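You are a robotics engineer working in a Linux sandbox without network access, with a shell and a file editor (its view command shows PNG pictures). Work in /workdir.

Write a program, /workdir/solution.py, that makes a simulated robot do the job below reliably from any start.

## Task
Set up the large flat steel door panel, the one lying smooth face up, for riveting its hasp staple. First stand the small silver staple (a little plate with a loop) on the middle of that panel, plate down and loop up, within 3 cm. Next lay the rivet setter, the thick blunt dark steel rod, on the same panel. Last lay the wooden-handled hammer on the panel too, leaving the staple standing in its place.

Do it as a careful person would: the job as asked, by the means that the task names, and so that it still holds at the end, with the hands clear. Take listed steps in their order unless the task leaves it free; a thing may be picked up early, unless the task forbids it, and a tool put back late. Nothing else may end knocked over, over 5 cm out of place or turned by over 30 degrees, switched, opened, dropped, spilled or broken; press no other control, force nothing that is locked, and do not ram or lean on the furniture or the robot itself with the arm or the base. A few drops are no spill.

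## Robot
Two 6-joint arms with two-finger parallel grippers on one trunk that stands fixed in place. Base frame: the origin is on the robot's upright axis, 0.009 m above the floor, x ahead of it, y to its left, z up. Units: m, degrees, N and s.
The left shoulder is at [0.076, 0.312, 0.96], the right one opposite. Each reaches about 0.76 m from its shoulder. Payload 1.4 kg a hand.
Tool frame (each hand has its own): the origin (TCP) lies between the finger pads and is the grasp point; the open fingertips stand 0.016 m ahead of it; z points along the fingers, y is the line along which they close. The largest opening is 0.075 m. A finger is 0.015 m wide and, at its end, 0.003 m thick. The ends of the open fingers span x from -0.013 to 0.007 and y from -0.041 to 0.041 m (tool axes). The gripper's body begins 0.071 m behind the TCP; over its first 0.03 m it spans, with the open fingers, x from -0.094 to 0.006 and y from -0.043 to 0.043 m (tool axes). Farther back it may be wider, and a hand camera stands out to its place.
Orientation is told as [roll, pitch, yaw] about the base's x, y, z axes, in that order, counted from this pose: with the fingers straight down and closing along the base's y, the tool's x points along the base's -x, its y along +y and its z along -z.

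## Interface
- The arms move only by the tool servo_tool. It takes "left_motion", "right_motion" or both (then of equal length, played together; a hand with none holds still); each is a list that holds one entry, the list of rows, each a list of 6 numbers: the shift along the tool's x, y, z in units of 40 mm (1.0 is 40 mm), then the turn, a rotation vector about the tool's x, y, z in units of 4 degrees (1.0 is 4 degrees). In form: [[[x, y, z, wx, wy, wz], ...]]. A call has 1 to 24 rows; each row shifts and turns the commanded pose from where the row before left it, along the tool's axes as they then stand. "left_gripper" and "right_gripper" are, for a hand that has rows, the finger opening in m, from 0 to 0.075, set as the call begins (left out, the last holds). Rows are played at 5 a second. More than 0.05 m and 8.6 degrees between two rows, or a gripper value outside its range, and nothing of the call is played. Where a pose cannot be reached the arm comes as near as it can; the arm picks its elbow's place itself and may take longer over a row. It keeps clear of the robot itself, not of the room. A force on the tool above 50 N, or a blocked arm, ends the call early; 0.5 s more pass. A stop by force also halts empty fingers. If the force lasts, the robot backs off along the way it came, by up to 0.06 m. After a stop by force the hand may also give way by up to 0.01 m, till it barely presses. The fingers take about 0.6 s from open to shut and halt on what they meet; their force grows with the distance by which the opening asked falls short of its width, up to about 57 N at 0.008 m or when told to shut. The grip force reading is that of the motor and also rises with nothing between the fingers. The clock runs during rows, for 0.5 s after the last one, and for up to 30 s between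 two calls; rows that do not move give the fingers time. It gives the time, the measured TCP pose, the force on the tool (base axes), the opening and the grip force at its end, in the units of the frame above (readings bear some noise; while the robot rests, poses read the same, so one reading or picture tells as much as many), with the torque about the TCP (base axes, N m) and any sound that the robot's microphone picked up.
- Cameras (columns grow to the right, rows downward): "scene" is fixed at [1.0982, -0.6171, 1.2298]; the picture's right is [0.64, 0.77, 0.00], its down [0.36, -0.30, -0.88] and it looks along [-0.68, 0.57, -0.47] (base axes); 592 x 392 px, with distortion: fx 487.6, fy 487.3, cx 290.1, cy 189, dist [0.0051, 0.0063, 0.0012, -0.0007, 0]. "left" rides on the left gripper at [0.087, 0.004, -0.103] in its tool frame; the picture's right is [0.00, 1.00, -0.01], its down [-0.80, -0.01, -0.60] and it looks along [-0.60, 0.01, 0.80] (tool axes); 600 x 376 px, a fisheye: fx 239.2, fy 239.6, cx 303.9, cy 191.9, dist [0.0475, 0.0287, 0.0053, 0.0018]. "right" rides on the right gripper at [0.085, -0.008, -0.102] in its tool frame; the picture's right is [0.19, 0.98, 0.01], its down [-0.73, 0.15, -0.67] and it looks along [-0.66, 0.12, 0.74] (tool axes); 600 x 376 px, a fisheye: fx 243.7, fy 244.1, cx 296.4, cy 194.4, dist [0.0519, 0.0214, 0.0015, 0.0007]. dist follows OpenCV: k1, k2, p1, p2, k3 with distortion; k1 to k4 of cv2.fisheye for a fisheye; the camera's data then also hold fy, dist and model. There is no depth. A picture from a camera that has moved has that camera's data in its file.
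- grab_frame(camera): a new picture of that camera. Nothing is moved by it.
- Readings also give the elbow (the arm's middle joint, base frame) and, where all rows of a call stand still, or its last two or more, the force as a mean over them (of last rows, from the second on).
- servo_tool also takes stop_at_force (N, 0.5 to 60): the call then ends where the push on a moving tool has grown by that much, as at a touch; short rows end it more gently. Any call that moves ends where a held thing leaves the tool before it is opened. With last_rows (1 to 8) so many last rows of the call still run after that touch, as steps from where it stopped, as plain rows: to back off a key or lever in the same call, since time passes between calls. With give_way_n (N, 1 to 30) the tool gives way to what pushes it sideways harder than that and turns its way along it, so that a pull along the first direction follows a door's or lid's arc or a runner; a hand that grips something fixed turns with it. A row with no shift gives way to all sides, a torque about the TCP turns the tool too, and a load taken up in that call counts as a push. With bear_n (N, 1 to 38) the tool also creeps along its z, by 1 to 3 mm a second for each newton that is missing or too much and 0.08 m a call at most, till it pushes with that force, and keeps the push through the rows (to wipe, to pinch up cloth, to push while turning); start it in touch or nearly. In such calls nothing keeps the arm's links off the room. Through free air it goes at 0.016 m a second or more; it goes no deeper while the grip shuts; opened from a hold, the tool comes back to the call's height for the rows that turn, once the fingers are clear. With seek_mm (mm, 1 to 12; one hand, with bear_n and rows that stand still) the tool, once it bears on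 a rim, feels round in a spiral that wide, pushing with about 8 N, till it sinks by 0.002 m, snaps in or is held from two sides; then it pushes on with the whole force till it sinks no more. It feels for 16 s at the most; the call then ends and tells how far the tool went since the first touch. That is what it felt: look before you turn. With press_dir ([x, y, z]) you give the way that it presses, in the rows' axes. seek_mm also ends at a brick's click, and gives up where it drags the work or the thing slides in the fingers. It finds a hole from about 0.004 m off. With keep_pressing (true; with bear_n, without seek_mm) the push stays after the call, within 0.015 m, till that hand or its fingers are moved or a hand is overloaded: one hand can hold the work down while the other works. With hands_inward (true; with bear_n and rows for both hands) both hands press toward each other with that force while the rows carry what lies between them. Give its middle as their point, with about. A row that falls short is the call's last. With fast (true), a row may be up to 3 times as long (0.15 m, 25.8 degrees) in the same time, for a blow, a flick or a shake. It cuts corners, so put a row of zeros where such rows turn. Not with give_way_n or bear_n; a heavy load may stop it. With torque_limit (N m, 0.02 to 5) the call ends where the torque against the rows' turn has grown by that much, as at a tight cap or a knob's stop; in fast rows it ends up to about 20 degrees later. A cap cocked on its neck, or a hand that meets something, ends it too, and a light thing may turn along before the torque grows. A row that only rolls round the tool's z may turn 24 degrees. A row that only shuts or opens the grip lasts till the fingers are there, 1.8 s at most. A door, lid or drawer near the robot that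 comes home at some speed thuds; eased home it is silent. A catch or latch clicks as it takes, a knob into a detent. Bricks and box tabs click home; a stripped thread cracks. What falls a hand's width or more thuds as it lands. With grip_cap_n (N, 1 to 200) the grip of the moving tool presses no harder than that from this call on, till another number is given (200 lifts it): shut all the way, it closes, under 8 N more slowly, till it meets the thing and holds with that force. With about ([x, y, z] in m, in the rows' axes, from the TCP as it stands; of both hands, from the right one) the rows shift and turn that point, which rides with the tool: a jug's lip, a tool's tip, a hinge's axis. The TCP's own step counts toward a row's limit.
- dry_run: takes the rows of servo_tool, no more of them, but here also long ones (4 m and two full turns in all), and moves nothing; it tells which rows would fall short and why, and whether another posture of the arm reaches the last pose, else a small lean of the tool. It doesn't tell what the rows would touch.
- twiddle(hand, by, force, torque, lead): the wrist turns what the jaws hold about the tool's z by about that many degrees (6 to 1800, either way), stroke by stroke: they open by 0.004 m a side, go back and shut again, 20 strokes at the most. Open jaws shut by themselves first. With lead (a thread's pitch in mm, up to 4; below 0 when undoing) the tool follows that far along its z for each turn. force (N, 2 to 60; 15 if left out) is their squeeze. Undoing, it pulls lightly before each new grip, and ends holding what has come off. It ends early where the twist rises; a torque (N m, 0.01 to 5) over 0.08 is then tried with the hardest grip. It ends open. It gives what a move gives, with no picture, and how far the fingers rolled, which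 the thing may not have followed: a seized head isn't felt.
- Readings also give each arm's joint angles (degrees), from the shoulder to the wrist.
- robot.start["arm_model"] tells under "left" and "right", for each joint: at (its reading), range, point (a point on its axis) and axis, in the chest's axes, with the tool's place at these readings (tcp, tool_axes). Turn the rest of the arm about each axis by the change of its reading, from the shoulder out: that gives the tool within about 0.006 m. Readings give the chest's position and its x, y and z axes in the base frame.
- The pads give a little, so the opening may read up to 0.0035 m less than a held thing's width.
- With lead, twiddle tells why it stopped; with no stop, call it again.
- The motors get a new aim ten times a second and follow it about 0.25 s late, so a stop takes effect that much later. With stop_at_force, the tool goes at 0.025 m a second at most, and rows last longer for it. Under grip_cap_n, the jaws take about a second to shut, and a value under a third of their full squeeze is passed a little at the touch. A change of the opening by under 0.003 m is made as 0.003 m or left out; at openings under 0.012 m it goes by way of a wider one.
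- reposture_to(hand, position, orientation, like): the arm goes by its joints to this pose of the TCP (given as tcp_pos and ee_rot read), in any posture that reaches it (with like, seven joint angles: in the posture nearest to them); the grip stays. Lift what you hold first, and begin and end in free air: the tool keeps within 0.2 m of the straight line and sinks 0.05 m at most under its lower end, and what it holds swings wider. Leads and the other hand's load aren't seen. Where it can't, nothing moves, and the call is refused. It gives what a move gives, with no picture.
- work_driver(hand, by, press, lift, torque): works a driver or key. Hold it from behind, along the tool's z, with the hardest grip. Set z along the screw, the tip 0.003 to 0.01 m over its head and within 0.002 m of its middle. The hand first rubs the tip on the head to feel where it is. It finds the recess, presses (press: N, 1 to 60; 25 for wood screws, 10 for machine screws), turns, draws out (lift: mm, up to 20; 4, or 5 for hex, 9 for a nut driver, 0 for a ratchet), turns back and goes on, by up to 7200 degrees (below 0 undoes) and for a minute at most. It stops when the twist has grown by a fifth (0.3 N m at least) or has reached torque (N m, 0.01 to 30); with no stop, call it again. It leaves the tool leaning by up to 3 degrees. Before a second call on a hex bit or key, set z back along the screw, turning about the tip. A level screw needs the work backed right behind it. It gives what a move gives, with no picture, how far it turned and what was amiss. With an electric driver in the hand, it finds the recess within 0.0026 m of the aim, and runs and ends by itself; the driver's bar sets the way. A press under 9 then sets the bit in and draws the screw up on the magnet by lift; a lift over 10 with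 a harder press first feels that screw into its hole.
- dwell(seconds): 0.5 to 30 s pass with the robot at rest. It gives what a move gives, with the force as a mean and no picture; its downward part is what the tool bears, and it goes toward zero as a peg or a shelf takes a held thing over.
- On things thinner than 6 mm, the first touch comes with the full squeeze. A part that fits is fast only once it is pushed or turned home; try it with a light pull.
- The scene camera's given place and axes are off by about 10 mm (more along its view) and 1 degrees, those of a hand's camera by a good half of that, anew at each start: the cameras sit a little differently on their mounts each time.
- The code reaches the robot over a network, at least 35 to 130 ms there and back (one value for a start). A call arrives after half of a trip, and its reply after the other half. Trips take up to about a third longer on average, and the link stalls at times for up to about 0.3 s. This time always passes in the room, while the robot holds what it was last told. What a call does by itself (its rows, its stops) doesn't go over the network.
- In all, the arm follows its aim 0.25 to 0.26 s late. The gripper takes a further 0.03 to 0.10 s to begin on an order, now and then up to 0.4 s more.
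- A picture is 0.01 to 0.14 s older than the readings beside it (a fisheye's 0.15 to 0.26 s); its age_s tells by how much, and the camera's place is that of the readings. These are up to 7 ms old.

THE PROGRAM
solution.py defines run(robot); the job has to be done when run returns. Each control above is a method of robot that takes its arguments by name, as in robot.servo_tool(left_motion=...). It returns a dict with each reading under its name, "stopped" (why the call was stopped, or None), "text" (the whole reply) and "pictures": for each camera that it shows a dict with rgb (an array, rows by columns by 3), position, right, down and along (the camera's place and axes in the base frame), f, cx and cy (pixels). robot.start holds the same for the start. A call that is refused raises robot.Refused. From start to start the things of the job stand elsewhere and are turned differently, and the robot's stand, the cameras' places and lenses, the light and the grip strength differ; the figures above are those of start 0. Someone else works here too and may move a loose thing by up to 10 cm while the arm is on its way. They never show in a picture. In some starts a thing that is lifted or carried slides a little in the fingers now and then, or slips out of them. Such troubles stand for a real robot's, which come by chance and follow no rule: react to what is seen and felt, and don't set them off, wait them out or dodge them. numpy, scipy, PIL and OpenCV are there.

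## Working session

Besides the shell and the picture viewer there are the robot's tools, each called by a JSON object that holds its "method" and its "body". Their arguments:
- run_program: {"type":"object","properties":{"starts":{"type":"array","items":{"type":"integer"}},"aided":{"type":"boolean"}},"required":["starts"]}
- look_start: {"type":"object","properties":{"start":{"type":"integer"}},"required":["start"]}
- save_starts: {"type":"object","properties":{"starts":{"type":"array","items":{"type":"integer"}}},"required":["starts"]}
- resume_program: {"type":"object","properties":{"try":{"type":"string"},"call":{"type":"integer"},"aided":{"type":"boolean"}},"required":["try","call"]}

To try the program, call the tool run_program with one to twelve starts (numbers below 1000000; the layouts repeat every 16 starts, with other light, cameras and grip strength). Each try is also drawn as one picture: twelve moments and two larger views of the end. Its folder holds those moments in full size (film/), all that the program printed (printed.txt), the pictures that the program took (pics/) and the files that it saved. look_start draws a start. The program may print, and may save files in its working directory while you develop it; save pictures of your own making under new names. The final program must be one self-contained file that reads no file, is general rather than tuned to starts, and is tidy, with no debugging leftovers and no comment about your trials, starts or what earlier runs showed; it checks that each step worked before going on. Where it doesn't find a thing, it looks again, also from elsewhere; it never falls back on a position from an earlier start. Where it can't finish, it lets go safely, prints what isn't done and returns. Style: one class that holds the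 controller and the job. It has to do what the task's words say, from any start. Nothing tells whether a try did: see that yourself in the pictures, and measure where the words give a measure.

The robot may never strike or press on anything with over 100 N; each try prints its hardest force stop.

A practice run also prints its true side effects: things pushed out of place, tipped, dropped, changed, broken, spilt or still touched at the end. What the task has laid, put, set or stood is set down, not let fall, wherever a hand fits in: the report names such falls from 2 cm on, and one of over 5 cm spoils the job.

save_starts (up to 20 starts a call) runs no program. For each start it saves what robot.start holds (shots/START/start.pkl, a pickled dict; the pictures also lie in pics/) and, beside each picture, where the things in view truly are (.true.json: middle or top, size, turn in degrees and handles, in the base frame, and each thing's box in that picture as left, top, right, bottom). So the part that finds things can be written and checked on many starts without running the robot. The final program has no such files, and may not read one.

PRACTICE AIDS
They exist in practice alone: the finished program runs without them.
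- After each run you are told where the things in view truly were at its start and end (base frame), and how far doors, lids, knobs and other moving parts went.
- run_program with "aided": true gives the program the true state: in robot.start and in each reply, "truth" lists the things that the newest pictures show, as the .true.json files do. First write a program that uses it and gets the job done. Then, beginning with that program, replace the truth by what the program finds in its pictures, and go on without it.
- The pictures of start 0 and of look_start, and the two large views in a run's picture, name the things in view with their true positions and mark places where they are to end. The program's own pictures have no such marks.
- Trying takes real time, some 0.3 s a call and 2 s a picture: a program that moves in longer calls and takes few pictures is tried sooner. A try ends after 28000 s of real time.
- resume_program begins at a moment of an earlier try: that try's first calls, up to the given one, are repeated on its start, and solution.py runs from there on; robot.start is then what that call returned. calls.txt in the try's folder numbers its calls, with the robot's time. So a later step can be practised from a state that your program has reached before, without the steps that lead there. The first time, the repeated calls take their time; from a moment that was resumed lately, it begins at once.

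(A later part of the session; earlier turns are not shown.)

```bash
cd /workdir && sed -n 1,520p dev/main.py
```

```text
"""Sets up a steel door panel for riveting: the staple on its middle, then the rivet setter and the hammer on it.

Things are found by laying their outlines on the edges in the hand cameras' pictures. The arms' readings are some
degrees off, so each picture is first placed by the panel's outline, and a Kalman filter learns the arms' errors from that.

A pose is [x, y, z, roll, pitch, yaw]. The panel is [x, y, height of its top, yaw, scale]; all sizes grow with that scale.
"""
from functools import lru_cache
from itertools import product
from types import SimpleNamespace

import cv2
import numpy as np
from scipy import ndimage
from scipy.linalg import block_diag
from scipy.spatial.transform import Rotation

# Geometry

UP = np.array([0.0, 0.0, 1.0])


def wrap(angle, period=360.0):
    return (angle + period / 2) % period - period / 2


def unit(degrees):
    return np.array([np.cos(np.radians(degrees)), np.sin(np.radians(degrees)), 0.0])


def yaw_axes(degrees):
    return np.array([unit(degrees), unit(degrees + 90), UP]).T


def turn_axes(vector):
    return cv2.Rodrigues(np.asarray(vector, float))[0]


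def apart(first, second):
    """Distance between two points, seen from above."""
    return np.linalg.norm(first[:2] - second[:2])


def make_pose(position, lean=0.0, heading=0.0):
    """A pose whose fingers lean away from straight down toward the heading, and close across it."""
    return np.array([*position, 0.0, -lean, heading], float)


def tool_axes(pose):
    return Rotation.from_euler("xyz", pose[3:], degrees=True).as_matrix() * [-1, 1, -1]


def raised(pose, height):
    return pose + [0, 0, height, 0, 0, 0]


def displaced(pose, twist):
    """The pose shifted by twist[:3] and turned about its TCP by the rotation vector twist[3:]."""
    turn = Rotation.from_rotvec(twist[3:]) * Rotation.from_euler("xyz", pose[3:], degrees=True)
    return pose + np.r_[twist[:3], wrap(turn.as_euler("xyz", degrees=True) - pose[3:])]


def motion_row(start, end):
    axes = tool_axes(start)
    turn = Rotation.from_matrix(axes.T @ tool_axes(end)).as_rotvec(degrees=True)
    return np.r_[axes.T @ (end - start)[:3] / 0.04, turn / 4].tolist()


def ball_row(start, end, radius, count):
    return np.c_[np.linspace(start, end, count), np.full(count, radius)]


def in_room(balls, origin, axes, scale=1.0):
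    return np.c_[scale * balls[:, :3] @ axes.T + origin, scale * balls[:, 3]]


def gap_between(first, second):
    return (np.linalg.norm(first[:, None, :3] - second[:, :3], axis=2) - first[:, 3:] - second[:, 3]).min(initial=1.0)


# The arms

HANDS = ("left", "right")
OTHER_HAND = {"left": "right", "right": "left"}
SIDE = {"left": 1, "right": -1}
SHOULDER = {hand: np.array([0.06, 0.3 * SIDE[hand], 0.96]) for hand in HANDS}
WRIST = np.array([-0.044, 0.0, -0.1663])
UPPER_ARM, FOREARM, WRIST_LINK, TIP = 0.264, 0.2522, 0.074, 0.016
STIFFNESS = np.array([80.0, 80.0, 10.0, 10.0])
CAMERA_LEAN = 47  # the lean at which the hand's camera meets a level handle that the fingers hold


def bearing(hand, point):
    reach = point[:2] - SHOULDER[hand][:2]
    return np.degrees(np.arctan2(reach[1], reach[0]))


def posture(hand, pose):
    """The arm's posture for a pose: its joints' places and axes, and the degrees to spare before a limit."""
    axes = tool_axes(pose)
    wrist = pose[:3] + axes @ WRIST
    out, side, _ = yaw_axes(bearing(hand, wrist)).T
    pitch = np.arctan2(axes[:, 2] @ out, axes[2, 2]) % (2 * np.pi)
    shoulder = SHOULDER[hand] + 0.02 * out
    cuff = wrist - WRIST_LINK * (np.sin(pitch) * out + np.cos(pitch) * UP)
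    span = cuff - shoulder
    cosine = (span @ span - UPPER_ARM ** 2 - FOREARM ** 2) / (2 * UPPER_ARM * FOREARM)
    bend = np.arccos(np.clip(cosine, -1, 1))
    swing = np.arctan2(span @ out, span[2]) - np.arctan2(FOREARM * np.sin(bend), UPPER_ARM + FOREARM * np.cos(bend))
    elbow = shoulder + UPPER_ARM * (np.sin(swing) * out + np.cos(swing) * UP)
    hinge = np.sin(pitch) * UP - np.cos(pitch) * out
    roll = np.degrees(np.arctan2(hinge @ axes[:, 1], -hinge @ axes[:, 0]))
    spare = min(101.8 - np.degrees(pitch - swing - bend), (116 - abs(roll)) / 2, (0.995 - cosine) * 70)
    return SimpleNamespace(spare=spare, joints=np.array([shoulder, elbow, cuff, wrist]), axes=np.array([side, side, side, hinge]))


def sag(hand, pose):
    """How the soft joints let the tool sink and tip for each newton that it bears."""
    arm = posture(hand, pose)
    levers = np.cross(arm.axes, pose[:3] - arm.joints)
    return -levers[:, 2] / STIFFNESS @ np.hstack([levers, arm.axes])


def within_reach(hand, pose):
    """The pose, with the fingers leant outward as far as the arm needs to take it."""
    arm = posture(hand, pose)
    while arm.spare < 0.5:
        leant = displaced(pose, np.r_[0, 0, 0, -np.radians(0.7) * arm.axes[0]])
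        spare, arm = arm.spare, posture(hand, leant)
        if arm.spare < spare + 0.05:
            break
        pose = leant
    return pose


def tip_drop(lean):
    """How far the lowest corner of the fingertips lies under the TCP."""
    return TIP * np.cos(np.radians(lean)) + 0.006 * np.sin(np.radians(lean))


def hand_bulk(pose, opening, camera):
    """The hand's camera and then its fingers, as balls."""
    balls = [[*camera, 0.012]]
    for back in (0.002, 0.012, 0.024, 0.038, 0.054, 0.072):
        radius = 0.0015 + 0.07 * back + 1.4 * back ** 2
        heel = radius - 0.003 - 0.6 * back - 9 * back ** 2
        for y in (opening / 2 + radius, -opening / 2 - radius):
            balls += list(ball_row((0.007 - radius, y, TIP - back), (heel, y, TIP - back), radius, 4))
    return in_room(np.array(balls), pose[:3], tool_axes(pose))


# Pictures

def to_pixels(view, points):
    """Fisheye projection of points of the base frame."""
    local = (points - view.place) @ view.axes
    radius = np.hypot(local[..., 0], local[..., 1]) + 1e-9
    angle = np.arctan2(radius, local[..., 2])
    gain = angle * np.polyval([*view.dist[::-1], 1.0], angle ** 2) / radius
    return local[..., :2] * gain[..., None] * view.focal + view.centre


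def project_edges(view, points, tangents):
    """Pixels of points on edges, and the edges' normals in the picture."""
    pixels = to_pixels(view, points)
    along = to_pixels(view, points + 1e-3 * tangents) - pixels
    return pixels, along[:, ::-1] * [-1, 1] / np.linalg.norm(along, axis=1, keepdims=True)


def sample(image, pixels):
    flat = np.clip(pixels, -9, 9999).astype(np.float32).reshape(-1, pixels.shape[-2], 2)
    return cv2.remap(image, flat, None, cv2.INTER_LINEAR).reshape(pixels.shape[:-1] + image.shape[2:])


def make_view(hand, picture, pose, opening, mount):
    """A picture with its camera, its tone (light, blue, red) and a mask of what the hand leaves free."""
    rgb = np.asarray(picture["rgb"], np.float32)
    axes = Rotation.from_matrix(np.array([picture[key] for key in ("right", "down", "along")]).T).as_matrix()
    view = SimpleNamespace(hand=hand, pose=pose, opening=opening, place=picture["position"] - tool_axes(pose) @ mount, axes=axes,
                           focal=np.array([picture["f"], picture["fy"]]), dist=np.array(picture["dist"]),
                           centre=np.array([picture["cx"], picture["cy"]]))
    red, green, blue = cv2.split(np.log(cv2.GaussianBlur(rgb, (0, 0), 0.8) + 12))
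    view.tone = cv2.merge([(red + green + blue) / 3, blue - (red + green) / 2, red - green])
    lit = (cv2.GaussianBlur(rgb.max(axis=2), (0, 0), 2) > 12).astype(np.uint8)
    free = cv2.fillConvexPoly(np.zeros_like(lit), cv2.convexHull(cv2.findNonZero(lit)), 1)
    sections = (TIP, -0.003, 0.003), (-0.02, -0.031, 0.010), (-0.056, -0.094, 0.028)
    hulls = [[(x, side * (opening / 2 + y), z) for z, heel, thick in pair for x in (heel, 0.007) for y in (0, thick)]
             for side in (-1, 1) for pair in (sections[:2], sections[1:])]
    across = np.linspace(-1, 1, 5) * max(opening / 2 + 0.03, 0.05)
    hulls.append([(x, y, z) for x in (-0.09, 0.007) for y in across for z in (-0.054, -0.12)])
    for hull in hulls:
        pixels = to_pixels(view, np.array(hull) @ tool_axes(pose).T + pose[:3])
        cv2.fillConvexPoly(free, cv2.convexHull(pixels.round().astype(np.int32)), 0)
    view.free = cv2.erode(free, np.ones((9, 9), np.uint8), borderValue=0).astype(np.float32)
    return view


def shifted(view, error):
    """The view as it is if the hand is off its reading by this twist."""
    turn, tcp = turn_axes(error[3:]), view.pose[:3]
    return SimpleNamespace(**{**vars(view), "axes": turn @ view.axes, "place": tcp + error[:3] + turn @ (view.place - tcp)})


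def ridges(strength, scale):
    """Thin the edge strengths along each profile to their peaks, placed to a fraction of a pixel."""
    before, after = np.roll(strength, 1, axis=1), np.roll(strength, -1, axis=1)
    peak = (strength > before) & (strength >= after) & (strength > 0)
    height = peak * strength ** 2 / (strength ** 2 + scale ** 2)
    shift = np.clip(0.5 * (after - before) / np.maximum(2 * strength - before - after, 1e-6), -0.5, 0.5)
    return (height * (1 - np.abs(shift)) + np.roll(height * np.maximum(shift, 0), 1, axis=1)
            + np.roll(height * np.maximum(-shift, 0), -1, axis=1))


def best_step(response, slopes, mean, cov, tries):
    """The step in an outline's parameters that lays the most of its points on strong edges."""
    reach = response.shape[1] // 2
    offsets, rows, info = np.arange(-reach, reach + 1.0), np.arange(len(response)), np.linalg.inv(cov)
    steps = np.random.default_rng(0).multivariate_normal(mean, cov, tries)
    steps[0] = 0
    outer = (slopes[:, :, None] * slopes[:, None, :]).reshape(len(slopes), -1)

    def lookup(table):
        at = np.clip(steps @ slopes.T + reach, 0, 2 * reach - 1e-6)
        low = at.astype(int)
        return table[rows, low] * (low + 1 - at) + table[rows, low + 1] * (at - low)

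    response = response * (np.abs(offsets) < reach - 1)
    for blur in (5.0, 3.0, 1.8, 1.0) if tries > 1 else (1.5, 1.0):
        kernel = np.exp(-0.5 * ((offsets[:, None] - offsets) / blur) ** 2)
        mass = response @ kernel
        target = (response * offsets) @ kernel / (mass + 1e-9)
        for _ in range(4):
            pull = 0.5 * lookup(mass / (mass + 0.3)) / blur ** 2
            normal = (pull @ outer).reshape(-1, *cov.shape) + info
            steps = np.linalg.solve(normal, ((pull * lookup(target)) @ slopes + info @ mean)[..., None])[..., 0]
    support = lookup(np.minimum(mass, 1))
    gain = 0.5 * np.log1p(support / 0.3).sum(axis=1) - 0.5 * (((steps - mean) @ info) * (steps - mean)).sum(axis=1)
    best = np.argmax(gain)
    return steps[best], np.linalg.inv(normal[best]), support[best], gain[best]


def fit_outline(outline, edges, view, mean, cov, tries):
    """Fit outline(params), which gives pixels and outward normals, to the view under a Gaussian prior."""
    params = np.array(mean, float)
    nudges = np.diag(np.sqrt(np.diag(cov)) * 1e-3)
    for count, reach in ((tries, 45), (1, 8), (1, 8)):
        pixels, normals = outline(params)
        slopes = np.array([((outline(params + nudge)[0] - pixels) * normals).sum(axis=1) / nudge.sum() for nudge in nudges]).T
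        profiles = pixels[:, None] + np.arange(-reach - 1, reach + 2)[:, None] * normals[:, None]
        tone, free = sample(view.tone, profiles), sample(view.free, profiles) > 0.99
        response = edges(tone[:, :-2] - tone[:, 2:]) * (free[:, :-2] & free[:, 2:])
        step, spread, support, gain = best_step(response, slopes, mean - params, cov, count)
        params = params + step
    seen = free[:, reach + 1]
    return SimpleNamespace(params=params, cov=spread, gain=gain, seen=seen.sum(), match=support[seen].sum() / max(seen.sum(), 1))


def finger_outline(view, mount):
    back = np.linspace(0.003, 0.03, 14)
    inner = np.c_[-0.0022 - 0.77 * back, np.full(14, -0.0006), TIP - back][::-1]
    tip = np.c_[np.full(6, 0.006), np.linspace(0.0004, 0.0014, 6), np.full(6, TIP)]
    outer = np.c_[np.full(14, 0.007), 0.0017 + 0.14 * back + 1.45 * back ** 2, TIP - back]
    points, tangents, axes = [], [], tool_axes(view.pose)
    for side in (-1, 1):
        for edge in (inner, tip, outer):
            points.append((edge + [0, view.opening / 2, 0]) * [1, side, 1] + mount)
            tangents.append(-side * np.gradient(points[-1], axis=0))
    return project_edges(view, np.vstack(points) @ axes.T + view.pose[:3], np.vstack(tangents) @ axes.T)


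def find_mount(shot):
    """How far the camera sits off its given place on the hand, by the open fingers in its picture."""
    view = make_view(*shot, np.zeros(3))
    view.free[:] = 1
    along = tool_axes(view.pose).T @ view.axes[:, 2]
    return fit_outline(lambda mount: finger_outline(view, mount), lambda step: ridges(-step[..., 0], 0.08), view,
                       np.zeros(3), 0.004 ** 2 * np.eye(3) + 0.007 ** 2 * np.outer(along, along), 300)


# The panel, and the arms' errors against it

PANEL_HALF = np.array([0.232, 0.147])
PANEL_THICKNESS = 0.028
# The edges of its top as start, end and number of points. The last is the seam beside its lip.
PANEL_EDGES = (((0.2306, 0.1476, -0.0012), (-0.2336, 0.1476, -0.0012), 36),
               ((-0.2336, 0.1476, -0.0012), (-0.2336, -0.1223, -0.0012), 28),
               ((0.2306, -0.1223, -0.0012), (0.2306, 0.1476, -0.0012), 28),
               ((-0.2455, -0.147, 0), (0.2455, -0.147, 0), 36),
               ((-0.2455, -0.1223, 0), (-0.2455, -0.147, 0), 4),
               ((0.2455, -0.147, 0), (0.2455, -0.1223, 0), 4),
               ((-0.2336, -0.1223, 0), (0.2306, -0.1223, 0), 28))
PANEL_POINTS = np.vstack([np.linspace(start, end, 2 * count + 1)[1::2] for start, end, count in PANEL_EDGES])
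PANEL_TANGENTS = np.vstack([[np.subtract(end, start)] * count for start, end, count in PANEL_EDGES])
SEAM = slice(-PANEL_EDGES[-1][2], None)

# An arm's error is a twist (mm, degrees) in the tool's axes, one in the arm's plane and four that grow with its posture.
ERROR_UNITS = np.r_[[1e-3] * 3, [np.pi / 180] * 3]
ARM_SPREAD = np.r_[2, 2, 1.5, 0.5, 0.5, 3, 3, 2, 2.5, 2, 2.7, 1.3,
                   [1.5, 1.5, 1.2, 0.3, 0.3, 0.3] * 2, [1.5, 5, 1.5, 0.4, 0.4, 0.4] * 2]
VIEW_SPREAD = np.array([1.5, 1.5, 1.5, 0.25, 0.25, 0.25]) * ERROR_UNITS


def panel_middle(panel):
    return panel[:3] + yaw_axes(panel[3]) @ [-0.001, 0.005, 0]


def on_panel_axes(panel, points):
    return ((points - panel[:3]) @ yaw_axes(panel[3]))[..., :2]


def panel_margin(panel, points):
    """How far points lie inside the panel's edge, seen from above."""
    return (PANEL_HALF * panel[4] - np.abs(on_panel_axes(panel, points))).min(axis=-1)


def surface_height(panel, points):
    return panel[2] - PANEL_THICKNESS * panel[4] * (panel_margin(panel, points) < 0)


def gap_to_panel(panel, balls):
    beyond = np.c_[np.abs(on_panel_axes(panel, balls[:, :3])) - (PANEL_HALF + [0.006, 0]) * panel[4], balls[:, 2] - panel[2]]
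    return (np.linalg.norm(np.maximum(beyond, 0), axis=1) + np.minimum(beyond.max(axis=1), 0) - balls[:, 3]).min()


def panel_outline(view, panel):
    axes = yaw_axes(panel[3])
    return project_edges(view, panel[4] * PANEL_POINTS @ axes.T + panel[:3], PANEL_TANGENTS @ axes.T)


def panel_edges(step):
    """The steel is lighter and bluer than the bench; the seam may show either way."""
    strength = step[..., 0] + 1.5 * step[..., 1]
    strength[SEAM] = np.abs(step[SEAM, :, 0])
    return ridges(strength, 0.06)


def panel_guesses(view, count=2):
    """Rough places for the panel: level rectangles of its shape whose sides lie on edges of steel."""
    cell, level = 0.006, 0.8
    grid = np.arange(-0.6, 0.6, cell)
    found = []
    for yaw in np.arange(0, 180, 6.0):
        ground = [0.55, 0, level] + grid[None, :, None] * unit(yaw) + grid[:, None, None] * unit(yaw + 90)
        pixels = to_pixels(view, ground)
        free = cv2.erode(sample(view.free, pixels), np.ones((3, 3))) > 0.99
        dv, du = np.gradient(sample(view.tone, pixels) @ np.float32([1, 1.5, 0]))
        slope = np.hypot(du, dv) + 1e-6
        rises = [cv2.dilate(np.float32(np.where(free, np.maximum(rise / slope, 0) ** 6 * slope / (slope + 0.05), 0.25)), np.ones(slack))
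                 for rise, slack in ((du, (1, 5)), (-du, (1, 5)), (dv, (5, 1)), (-dv, (5, 1)))]
        for height in np.arange(0.68, 0.93, 0.015):
            scale, zoom = height / 0.753, (view.place[2] - level) / (view.place[2] - height)
            a, b = np.round(np.array([0.232, 0.14]) * scale * zoom / cell).astype(int)
            score = sum(np.sqrt(np.abs(ndimage.shift(cv2.blur(rise, box), shift, order=0))) for rise, box, shift in
                        zip(rises, [(1, 2 * b)] * 2 + [(2 * a, 1)] * 2, [(0, a), (0, -a), (b, 0), (-b, 0)]))
            spot = ground[np.unravel_index(np.argmax(score), score.shape)]
            found.append((score.max(), np.r_[view.place + (spot - view.place) / zoom, yaw, scale]))
    guesses = []
    for _, guess in sorted(found, key=lambda entry: -entry[0]):
        if len(guesses) < count and all(np.linalg.norm((guess - other)[:3]) > 0.05 or abs(wrap(guess[3] - other[3], 180)) > 13
                                        for other in guesses):
            guesses.append(guess)
    return [guess + [0, 0, 0, flip, 0] for guess in guesses for flip in (0, -180)]


def new_belief(panel):
    """Mean and covariance of the panel and both arms' errors. A larger workplace is also a higher one."""
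    cov = np.diag(np.r_[0.04, 0.04, 0.02, 5, 0.03, ARM_SPREAD, ARM_SPREAD] ** 2)
    larger = np.zeros(len(cov))
    larger[[2, 4]] = 0.03, 0.04
    return np.r_[panel, np.zeros(len(cov) - 5)], cov + np.outer(larger, larger)


def error_basis(hand, pose):
    """The matrix that gives a hand's error at this pose from a belief's mean."""
    axes, reach = tool_axes(pose), pose[:3] - SHOULDER[hand]
    plane = yaw_axes(bearing(hand, pose[:3] + axes @ WRIST))
    fingers = plane.T @ axes[:, 2]
    factors = 1, (reach @ plane[:, 0] - 0.45) / 0.15, (reach[2] + 0.05) / 0.12, (fingers[0] - 0.3) / 0.25, fingers[1] / 0.25
    own = np.hstack([block_diag(axes, axes) * ERROR_UNITS] + [block_diag(plane, plane) * ERROR_UNITS * f for f in factors])
    return np.hstack([np.zeros((6, 5)), own * (hand == "left"), own * (hand == "right")])


def register(belief, view):
    """Place a view by the panel's edges. Gives the new belief and the view, astray if the edges are not where they should be."""
    mean, cov = belief
    pick = np.vstack([np.eye(5, len(mean)), error_basis(view.hand, view.pose)])
    expected, doubt = pick @ mean, pick @ cov @ pick.T + np.diag(np.r_[np.zeros(5), VIEW_SPREAD] ** 2)
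    fit = fit_outline(lambda params: panel_outline(shifted(view, params[5:]), params[:5]), panel_edges, view, expected, doubt, 200)
    telling = fit.seen >= 45 and view.place[2] - mean[2] > 0.06
    found = telling and fit.match > 0.72
    view = shifted(view, (fit.params if found else expected)[5:])
    view.gain, view.astray = fit.gain * found, telling and not found
    if found:
        gain = cov @ pick.T @ np.linalg.inv(doubt)
        belief = mean + gain @ (fit.params - expected), cov - gain @ (doubt - fit.cov) @ gain.T
    return belief, view


def register_all(panel, views):
    """How well the views bear out a guess at the panel, and the belief that they lead to."""
    total, belief = 0.0, new_belief(panel)
    for view in views:
        belief, view = register(belief, view)
        total += view.gain
    return total, belief


# The staple, the setter and the hammer

def line(start, end, count, rounding=0.0, flat=0.0):
    """An edge of a thing, given in mm: its points, the radius of its rounding and half the height of its upright face."""
    return np.c_[np.linspace(start, end, count), np.broadcast_to(rounding, count), np.full(count, flat)] / 1000


def arc(centre, first, second, degrees, rounding=0.0):
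    points = [centre + unit(angle)[:2] @ [first, second] for angle in np.linspace(*degrees, 8)]
    return np.c_[points, np.full(8, rounding), np.zeros(8)] / 1000


def both_sides(*curves):
    return [side for curve in curves for side in (curve, curve[::-1])]


def both_ends(*curves):
    return [end for curve in curves for end in (curve, curve * [-1, -1, 1, 1, 1])]


# A part is a set of edges, counter-clockwise from above, and its looks: the ways in which it may differ from what
# lies round it, as weights of light, blue, red and light without glints.
MIRROR = (-7, 7, -7, 0), (7, 7, -7, 0), (0, 12, -12, 0)
WOOD = (0, -8, 8, 0), (0, -5, 5, -3), (5, -5, 5, 0)
GLINT = ((5, 0, 0, -5),)
PLATE = both_ends(line((9.9, -10.5, 1), (9.9, 10.5, 1), 8), line((7, 13.6, 1), (-7, 13.6, 1), 6)), MIRROR
HOLES = both_ends(arc((0, 8.3, 1), (0, 1.8, 0), (1.8, 0, 0), (0, 315))), MIRROR
LOOP = [line((6.8, 0, 4), (6.8, 0, 13), 5, 0.7), arc((0, 0, 12.3), (6.8, 0, 0), (0, 0, 6.8), (20, 160), 0.7),
        line((-6.8, 0, 13), (-6.8, 0, 4), 5, 0.7), arc((0, 0, 12.3), (4.4, 0, 0), (0, 0, -4.4), (20, 335), 0.7)], ((-6, 0, 0, 0),)
SHANK = (both_ends(line((29, 0, 13.5), (-29, 0, 13.5), 14, 11.6), line((38, -6, 13.5), (38, 6, 13.5), 5, 5, 7)),
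         ((0, 6, -6, -2), (0, 2, -2, -7)))
STREAKS = both_sides(line((27, 0, 13.5), (-27, 0, 13.5), 12, 8)), GLINT
HEAD = both_ends(line((4, -40, 14), (4, 40, 14), 16, 9, 5), line((6, 37, 14), (-6, 37, 14), 5, 9, 3)), ((0, 3, -3, -9),)
CHEEK = both_ends(line((9.5, -13, 26), (9.5, 13, 26), 8), line((7, 16.5, 26), (-7, 16.5, 26), 5)), GLINT
HANDLE = (both_sides(line((-70, 0, 13), (-20, 0, 14), 10, 9), line((-150, 0, 11), (-80, 0, 12), 8, np.linspace(11.5, 9.8, 8)))
          + [line((-13.5, -6, 22), (-13.5, 6, 22), 5)], WOOD)
LEVEL = 0.015

# The things, in the order of the job. The fingers close across a thing's x axis.
#   clutter: how much edges round about count against it
#   sure, likely: the likeness that a first and a repeated sighting need
#   bulk: the room it takes, as balls
#   grips: the places along x where it can be taken, with fingers so wide open and their tips so high over the ground
#   widths: the least and greatest opening of a good hold
MODELS = {
    "staple": SimpleNamespace(
        parts=(PLATE, LOOP, HOLES), yaws=np.arange(0, 180, 10), clutter=1.5, sure=0.6, likely=0.45,
        bulk=np.array([[x, y, 0.001, 0.001] for x in (-0.01, 0.01) for y in (-0.014, 0.014)] + [[0, 0, 0.0125, 0.0075]]),
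        grips=(0.0,), opening=0.026, tip_height=0.006, widths=(0.0004, 0.02), weight=0.0),
    "setter": SimpleNamespace(
        parts=(SHANK, STREAKS), yaws=np.arange(0, 180, 7.5), clutter=1.0, sure=0.48, likely=0.39,
        bulk=ball_row((-0.029, 0, 0.0135), (0.029, 0, 0.0135), 0.0135, 6),
        grips=(0.0,), opening=0.052, tip_height=0.004, widths=(0.016, 0.036), weight=3.0),
    "hammer": SimpleNamespace(
        parts=(HEAD, HANDLE, CHEEK), yaws=np.arange(0, 360, 4), clutter=0.0, sure=0.45, likely=0.36,
        bulk=np.vstack([ball_row((0.004, -0.033, 0.014), (0.004, 0.033, 0.014), 0.014, 6),
                        ball_row((-0.018, 0, 0.014), (-0.238, 0, 0.01), 0.01, 20)]),
        grips=(-0.029, -0.05, -0.07, -0.09), opening=0.052, tip_height=0.003, widths=(0.013, 0.032), weight=3.8),
}


def make_thing(name, origin, yaw, tilt=0.0):
    """A thing that rests on its origin. A tilt raises its -x end."""
    axes = yaw_axes(yaw) @ turn_axes([0, np.radians(tilt), 0])
    return SimpleNamespace(name=name, model=MODELS[name], origin=np.array(origin, float), yaw=yaw, tilt=tilt, axes=axes, likeness=0.0)


def bulk(thing, panel):
    return in_room(thing.model.bulk, thing.origin, thing.axes, panel[4])


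def resting(name, panel, point, yaw):
    """A thing as it comes to rest over this point. The hammer's handle may be propped up by the panel's edge."""
    thing = make_thing(name, np.r_[point[:2], surface_height(panel, point)], yaw)
    if name != "hammer":
        return thing
    along = np.arange(0.035, 0.24, 0.003) * panel[4]
    props = along[panel_margin(panel, thing.origin - along[:, None] * unit(yaw)) > -0.005]
    return make_thing(name, thing.origin, yaw, np.degrees(0.88 * (panel[2] - thing.origin[2]) / props.min(initial=np.inf)))


def in_sight(view, panel, points):
    """Whether points are in the picture and hidden neither by the hand nor by the panel."""
    rays = points - view.place
    crossing = view.place + rays * (panel[2] - view.place[2]) / np.minimum(rays[..., 2:], -1e-3)
    hidden = (points[..., 2] < panel[2] - 0.006) & (panel_margin(panel, crossing) > 0)
    return (sample(view.free, to_pixels(view, points)) > 0.99) & ~hidden


def steepness(view, points):
    """The sine of the angle at which the camera looks down on the points."""
    rays = view.place - points
    return rays[..., 2] / np.linalg.norm(rays, axis=-1)


def silhouette(curve, axes, eye):
    """Points and outward normals of an edge as they are seen from the eye, all told from the thing's origin."""
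    points = curve[:, :3] @ axes.T
    normals = np.cross(points - eye, np.gradient(points, axis=0))
    normals /= np.linalg.norm(normals, axis=1, keepdims=True)
    return points + curve[:, 3:4] * normals + curve[:, 4:] * np.tanh(5 * normals[:, 2:]) * UP, normals


def edge_probes(curve, axes, eye, cell):
    """Where an edge shows in level maps of the picture: columns of the cell's x and y, the map's level and the edge's facing."""
    points, normals = silhouette(curve, axes, eye)
    levels = np.round(points[:, 2:] / LEVEL)
    points = points + (eye - points) * (levels * LEVEL - points[:, 2:]) / np.maximum(eye[2] - points[:, 2:], 0.02)
    facings = 10 * np.round(np.degrees(np.arctan2(normals[:, 1], normals[:, 0])) / 10)
    return np.c_[np.round(points[:, :2] / cell), levels, facings].astype(int)


def match_parts(parts, view, panel, origin, radius, turns, cell, slack=1, stride=1, flat=False):
```

```bash
cd /workdir && sed -n 520,830p dev/main.py
```

```text
def match_parts(parts, view, panel, origin, radius, turns, cell, slack=1, stride=1, flat=False):
    """How well the picture's edges bear out each part, for each turn and each spot of a grid round the origin."""
    eye = view.place - origin
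    probes = [[[edge_probes(curve * panel[4], axes * [-1, -1, 1] if part is LOOP and axes[:, 1] @ eye > 0 else axes, eye, cell)
                for curve in part[0]] for axes in turns] for part in parts]
    cells = np.vstack([curve[:, :2] for part in probes for turn in part for curve in turn] + [[0, 0]])
    (left, low), (right, high), half = cells.min(axis=0), cells.max(axis=0), int(radius / cell)
    y, x = np.mgrid[low - half:high + half + 1, left - half:right + half + 1] * cell
    ground = origin + np.dstack([x, y, 0 * x])
    if not flat:
        ground[..., 2] = surface_height(panel, ground)

    def window(image, i, j):
        return image[j - low:j - low + 2 * half + 1:stride, i - left:i - left + 2 * half + 1:stride]

    @lru_cache(None)
    def layer(level):
        points = ground + level * LEVEL * UP
        tone = cv2.GaussianBlur(sample(view.tone, to_pixels(view, points)), (0, 0), 0.7)
        disc = cv2.getStructuringElement(cv2.MORPH_ELLIPSE, (int(0.01 / cell) * 2 + 1,) * 2)
        return np.dstack([tone, cv2.morphologyEx(tone[..., 0], cv2.MORPH_OPEN, disc)]), in_sight(view, panel, points)

    @lru_cache(None)
    def slopes(level, look):
        dy, dx = np.gradient(layer(level)[0] @ np.float32(look))
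        slope = np.hypot(dx, dy) + np.float32(1e-6)
        return dx / slope, dy / slope, slope ** 2 / (slope ** 2 + 15 * cell + 0.3 * cv2.blur(slope, (7, 7)) ** 2)

    @lru_cache(80)
    def edges(level, look, facing):
        dx, dy, strength = slopes(level, look)
        agree = np.maximum(cv2.addWeighted(dx, -unit(facing)[0], dy, -unit(facing)[1], 0), 0.1)
        response = cv2.dilate(cv2.pow(agree, 12) * strength, np.ones((2 * slack + 1,) * 2))
        return np.where(layer(level)[1], response, np.float32(0.2))

    def support(curves, look):
        shares = [sum(window(edges(level, look, facing), i, j) for i, j, level, facing in curve.tolist()) / len(curve)
                  for curve in curves]
        return np.prod(np.add(shares, 0.1), axis=0) ** (1 / len(curves)) - 0.1

    scores = [[np.max([support(curves, look) for look in part[1]], axis=0) for curves in turned] for part, turned in zip(parts, probes)]
    return np.maximum(scores, 0), window(ground, 0, 0)


def likeness(name, scores):
    """One score from those of the parts. The staple's plate can vanish against steel, so its loop may stand in for it."""
    if name == "staple":
        return 0.8 * np.maximum(scores[0], 0.4 * scores[0] + 0.7 * scores[1]) + 0.3 * scores[2:].sum(axis=0)
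    if name == "setter":
        return scores[0] ** 0.7 * scores[1] ** 0.3
    return (scores[0] * scores[1]) ** 0.4 * scores[2] ** 0.2


def thing_guesses(name, view, panel, centre, radius, count):
    """The likeliest rough places for a thing round the centre. The staple's holes are too small for this."""
    model, small = MODELS[name], name == "staple"
    scores, spots = match_parts([part for part in model.parts if part is not HOLES], view, panel, centre, radius,
                                [yaw_axes(yaw) for yaw in model.yaws], 0.002, slack=0 if small else 1, stride=1 if small else 2)
    scores = likeness(name, scores)
    best = scores.max(axis=0) * (steepness(view, spots) > 0.4) * in_sight(view, panel, spots + 0.01 * UP)
    guesses = []
    while len(guesses) < count and best.max() > 0:
        row, column = np.unravel_index(np.argmax(best), best.shape)
        guesses.append(resting(name, panel, spots[row, column], model.yaws[np.argmax(scores[:, row, column])]))
        best[np.linalg.norm(spots - spots[row, column], axis=2) < 0.025] = 0
    return guesses


def clutter_round(thing, view, panel):
    """The share of the ground just round a thing's first part that shows edges."""
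    half = np.abs(np.vstack(thing.model.parts[0][0])) @ [[1, 0, 0], [0, 1, 0], [0, 0, 0], [1, 1, 0], [0, 0, 0]]
    square = np.clip([1.25 * unit(angle) for angle in np.arange(0, 360, 7.5)], -1, 1)
    ring = np.vstack([square * (half.max(axis=0) + margin) for margin in (0.012, 0.02, 0.028)])
    points = thing.origin + panel[4] * ring @ yaw_axes(thing.yaw).T
    slopes = sample(np.hypot(*np.gradient(view.tone[..., 0])), to_pixels(view, points))[in_sight(view, panel, points)]
    return np.sum(slopes ** 2 / (slopes ** 2 + 0.01)) / max(len(slopes), 1)


def fit_thing(guess, view, panel, radius=0.009):
    """The thing as it lies best on the picture near a guess, with its likeness."""
    name, model = guess.name, guess.model
    if name == "staple":
        yaws, cell = np.arange(0, 180, 7.5), 0.0007
    else:
        yaws, cell = guess.yaw + model.yaws[1] * np.linspace(-1.5, 1.5, 9), 0.0012
    turns = [yaw_axes(yaw - guess.yaw) @ guess.axes for yaw in yaws]
    scores, spots = match_parts(model.parts, view, panel, guess.origin, radius, turns, cell, flat=True)
    scores = likeness(name, scores)
    best = np.unravel_index(np.argmax(scores), scores.shape)
    thing = make_thing(name, spots[best[1:]], yaws[best[0]], guess.tilt)
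    thing.likeness = scores[best] * (1 - model.clutter * clutter_round(thing, view, panel))
    return thing


def likeliest_first(things):
    return sorted(things, key=lambda thing: -thing.likeness)


# The job

CLOSE, HIGH = 0.21, 0.29  # heights of the camera over what it inspects
CARRY_GAP = 0.015  # room under a carried thing
TOUCH_LAG = 0.008  # a hand that stays this far over its commanded pose, and sinks no more, rests on something
ATTEMPTS = 8
# Rounds of wide views, each view told by how far ahead of the panel and to either side of it the hands look.
SURVEYS = (((-0.06, 0.42), (0.05, 0.33)), ((-0.08, 0.17), (0.04, 0.17)), ((-0.16, 0.33), (-0.08, 0.58)))


class RivetingSetUp:
    """The controller and the job. Poses are where the hand truly is; readings and aims are in the robot's own terms."""

    def __init__(self, robot):
        self.robot = robot
        self.state = robot.start
        self.aim = {hand: self.reading(hand) for hand in HANDS}
        self.load = dict.fromkeys(HANDS, 0.0)
        self.mount = {hand: np.zeros(3) for hand in HANDS}
        self.belief = new_belief(np.array([0.55, 0.0, 0.9, 90.0, 1.0]))
        self.surveys = {}
        self.things = {}
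        self.holder = None

    @property
    def panel(self):
        return self.belief[0][:5]

    @property
    def bench(self):
        return self.panel[2] - PANEL_THICKNESS * self.panel[4]

    def reading(self, hand):
        return np.r_[self.state[f"{hand}_tcp_pos"], self.state[f"{hand}_ee_rot"]]

    def opening(self, hand):
        return self.state[f"{hand}_gripper_width"]

    def lag(self, hand):
        return self.reading(hand)[2] - self.aim[hand][2]

    def pose(self, hand):
        reading = self.reading(hand)
        return displaced(reading, error_basis(hand, reading) @ self.belief[0])

    def as_read(self, hand, pose):
        return displaced(pose, -error_basis(hand, pose) @ self.belief[0])

    def reaches(self, hand, pose, spare=2.0):
        return posture(hand, self.as_read(hand, pose)).spare >= spare

    def camera_body(self, hand):
        start = self.robot.start
        picture, axes = start["pictures"][hand], tool_axes(np.r_[0, 0, 0, start[f"{hand}_ee_rot"]])
        return axes.T @ (picture["position"] - 0.011 * np.array(picture["along"]) - start[f"{hand}_tcp_pos"]) - self.mount[hand]

    # Moving

    def play(self, aims, speed=0.15, rest=1, grip=None):
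        """Take the commanded poses straight to the aims and rest for some rows. False if the robot ended the move early."""
        steps = np.array([aim - self.aim[hand] for hand, aim in aims.items()])
        shift, turn = np.linalg.norm(steps.reshape(-1, 2, 3), axis=2).max(axis=0)
        count = int(np.ceil(max(5 * shift / speed, turn / 5)))
        path = [np.array([self.aim[hand] for hand in aims])]
        for ways in np.linspace(path[0], path[0] + steps, count + 1)[1:]:
            ways = np.array([within_reach(hand, way) for hand, way in zip(aims, ways)])
            turn = np.linalg.norm((ways - path[-1])[:, 3:], axis=1).max()
            path += list(np.linspace(path[-1], ways, int(turn / 6.3) + 2)[1:])
        path += path[-1:] * rest
        for first in range(0, len(path) - 1, 24):
            parts = dict(zip(aims, np.swapaxes(path[first:first + 25], 0, 1)))
            call = {f"{hand}_motion": [[motion_row(*pair) for pair in zip(part, part[1:])]] for hand, part in parts.items()}
            if grip is not None:
                call.update({f"{hand}_gripper": float(grip) for hand in aims})
            self.state = self.robot.servo_tool(**call)
            if self.state["stopped"] or "out of reach" in self.state["text"]:
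                self.aim.update({hand: self.reading(hand) for hand in aims})
                return False
            self.aim.update({hand: part[-1] for hand, part in parts.items()})
        return True

    def aim_for(self, hand, pose):
        reading = self.as_read(hand, pose)
        return displaced(reading, -self.load[hand] * sag(hand, reading))

    def move(self, hand, pose, **how):
        return self.play({hand: self.aim_for(hand, pose)}, **how)

    def settle(self, hand, pose, within):
        """Work against the joints' friction until the tool is at the pose or meets something. Gives what is left to go."""
        for _ in range(5):
            miss = pose - self.pose(hand)
            aim = self.aim[hand] + miss
            pressing = self.lag(hand) > 0.011 and miss[2] < 0 or np.linalg.norm((aim - self.aim_for(hand, pose))[:3]) > 0.022
            if np.abs(miss[:3]).max() < within or pressing or not self.play({hand: aim}, speed=0.04):
                break
        return np.abs((pose - self.pose(hand))[:3]).max()

    def travel(self, hand, pose, grip=None):
        """Move an empty hand, high enough to pass over everything."""
        here, safe = self.pose(hand), self.bench + 0.105
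        if apart(pose, here) > 0.03 or abs(pose[5] - here[5]) > 15:
            for way in (here, pose):
                if way[2] < safe - 0.01:
                    self.move(hand, raised(way, safe - way[2]), rest=0)
        return self.move(hand, pose, rest=2, grip=grip)

    def park(self, hand):
        pose = make_pose((0.28, 0.42 * SIDE[hand], 1.01), 6)
        if np.linalg.norm((pose - self.pose(hand))[:3]) > 0.03:
            self.travel(hand, pose)

    # Seeing

    def shot(self, hand):
        return hand, self.robot.grab_frame(camera=hand)["pictures"][hand], self.reading(hand), self.opening(hand)

    def look(self, hand):
        """A new picture, placed in the room by the panel's edges."""
        mean, cov = self.belief
        drift = np.zeros(len(mean))
        drift[[0, 1, 3]] = 0.002, 0.002, 0.4
        self.belief, view = register((mean, cov + np.diag(drift ** 2)), make_view(*self.shot(hand), self.mount[hand]))
        return view

    def viewpoint(self, hand, target, height, heading):
        """The steepest pose from which the camera has the target in the open part of its picture."""
        for lean in range(0, 50, 2):
            pose = make_pose((0, 0, 0), lean, heading)
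            camera = target + height * (UP - np.tan(np.radians(lean + 18)) * unit(heading))
            pose[:3] = camera - tool_axes(pose) @ self.camera_body(hand)
            pose[0] = max(pose[0], 0.27)
            if self.reaches(hand, pose):
                break
        return pose

    def find_panel(self):
        """Look from above with both hands, from more places if need be, until the panel and the cameras' mounts are clear."""
        self.play({hand: raised(self.aim[hand], max(1.0 - self.aim[hand][2], 0)) for hand in HANDS})
        shots, mounts = [], {hand: [] for hand in HANDS}
        for x, y, z, lean, grip in ((0.32, 0.14, 1.05, 15, 0.075), (0.44, 0.15, 1.05, 23, 0.0), (0.38, 0.22, 1.08, 25, 0.075),
                                    (0.3, 0.15, 1.1, 28, 0.06), (0.5, 0.15, 1.08, 35, 0.075)):
            self.play({hand: make_pose((x, y * SIDE[hand], z), lean) for hand in HANDS}, rest=3, grip=grip)
            for hand in HANDS:
                shots.append(self.shot(hand))
                if grip:
                    mounts[hand].append(find_mount(shots[-1]))
            if len(shots) < 4:
                continue
            fits = {hand: max(mounts[hand], key=lambda fit: fit.match) for hand in HANDS}
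            self.mount = {hand: fit.params for hand, fit in fits.items()}
            views = [make_view(*shot, self.mount[shot[0]]) for shot in shots]
            trials = [register_all(guess, views[i:] + views[:i]) for i in range(-4, 0) for guess in panel_guesses(views[i])]
            _, (mean, _) = max(trials, key=lambda trial: trial[0])
            total, belief = register_all(mean[:5], views)
            if total > 230 and all(fit.match > 0.7 for fit in fits.values()):
                break
        if total < 150:
            raise RuntimeError("the panel was not found")
        self.belief = belief

    def survey(self, ahead, aside):
        """Wide views of the bench to both sides, each with the point that it looks at."""
        if (ahead, aside) not in self.surveys:
            views = []
            for hand in sorted(HANDS, key=lambda hand: self.pose(hand)[1] * SIDE[hand]):
                target = np.r_[self.panel[:2] + [ahead, aside * SIDE[hand]], self.bench]
                self.travel(hand, self.viewpoint(hand, target, min(0.34, 1.14 - self.bench), 0.0), 0.0)
                views.append((self.look(hand), target))
            self.surveys[ahead, aside] = views
        return self.surveys[ahead, aside]

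    def sightings(self, name, view, centre, radius, count):
        """What looks like the thing round the centre and is none of the other things, best first."""
        fits = [fit_thing(guess, view, self.panel) for guess in thing_guesses(name, view, self.panel, centre, radius, count)]
        return likeliest_first(fit for fit in fits if gap_between(bulk(fit, self.panel), self.obstacles(name)) > -0.008)

    def leads(self, name, views):
        """The places that are most worth a close look, by all the wide views that show them."""
        leads = []
        for thing in likeliest_first(thing for view, target in views for thing in self.sightings(name, view, target, 0.28, 10)):
            if thing.likeness > 0.7 * thing.model.likely and all(apart(thing.origin, lead.origin) > 0.03 for lead in leads):
                showing = [view for view, _ in views if self.shows(view, thing)]
                thing.likeness = np.mean([fit_thing(thing, view, self.panel).likeness for view in showing] or thing.likeness)
                leads.append(thing)
        return [lead for lead in likeliest_first(leads)[:3] if lead.likeness > 0.7 * lead.model.likely]

    def shows(self, view, thing):
        return steepness(view, thing.origin) > 0.35 and in_sight(view, self.panel, bulk(thing, self.panel)[:12, :3]).mean() > 0.7

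    def look_for(self, name, point, height, turn):
        """The best sighting of a thing, if any, in a new picture of the place round the point."""
        hand = min(HANDS, key=lambda hand: apart(point, SHOULDER[hand]))
        for panel_checked in (False, True):
            self.park(OTHER_HAND[hand])
            self.travel(hand, self.viewpoint(hand, point, height, bearing(hand, point) + turn), 0.075 if height == CLOSE else 0.0)
            view = self.look(hand)
            if panel_checked or not view.astray:
                return self.sightings(name, view, point, 0.13, 6)[:1]
            self.find_panel()

    def inspect(self, expected, vantages):
        """Look round where a thing is expected, from each (height, turn) in turn, until a close look shows it. Else None."""
        name, model, earlier = expected.name, expected.model, [expected]
        for height, turn in vantages:
            point = expected.origin
            for _ in range(2):
                thing = next(iter(self.look_for(name, point, height, turn)), None)
                if thing is None or thing.likeness < 0.85 * model.likely:
                    break
                if height == CLOSE and apart(thing.origin, point) < 0.045:
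                    again = any(apart(thing.origin, other.origin) < 0.015 for other in earlier)
                    if thing.likeness > (model.likely if again else model.sure):
```

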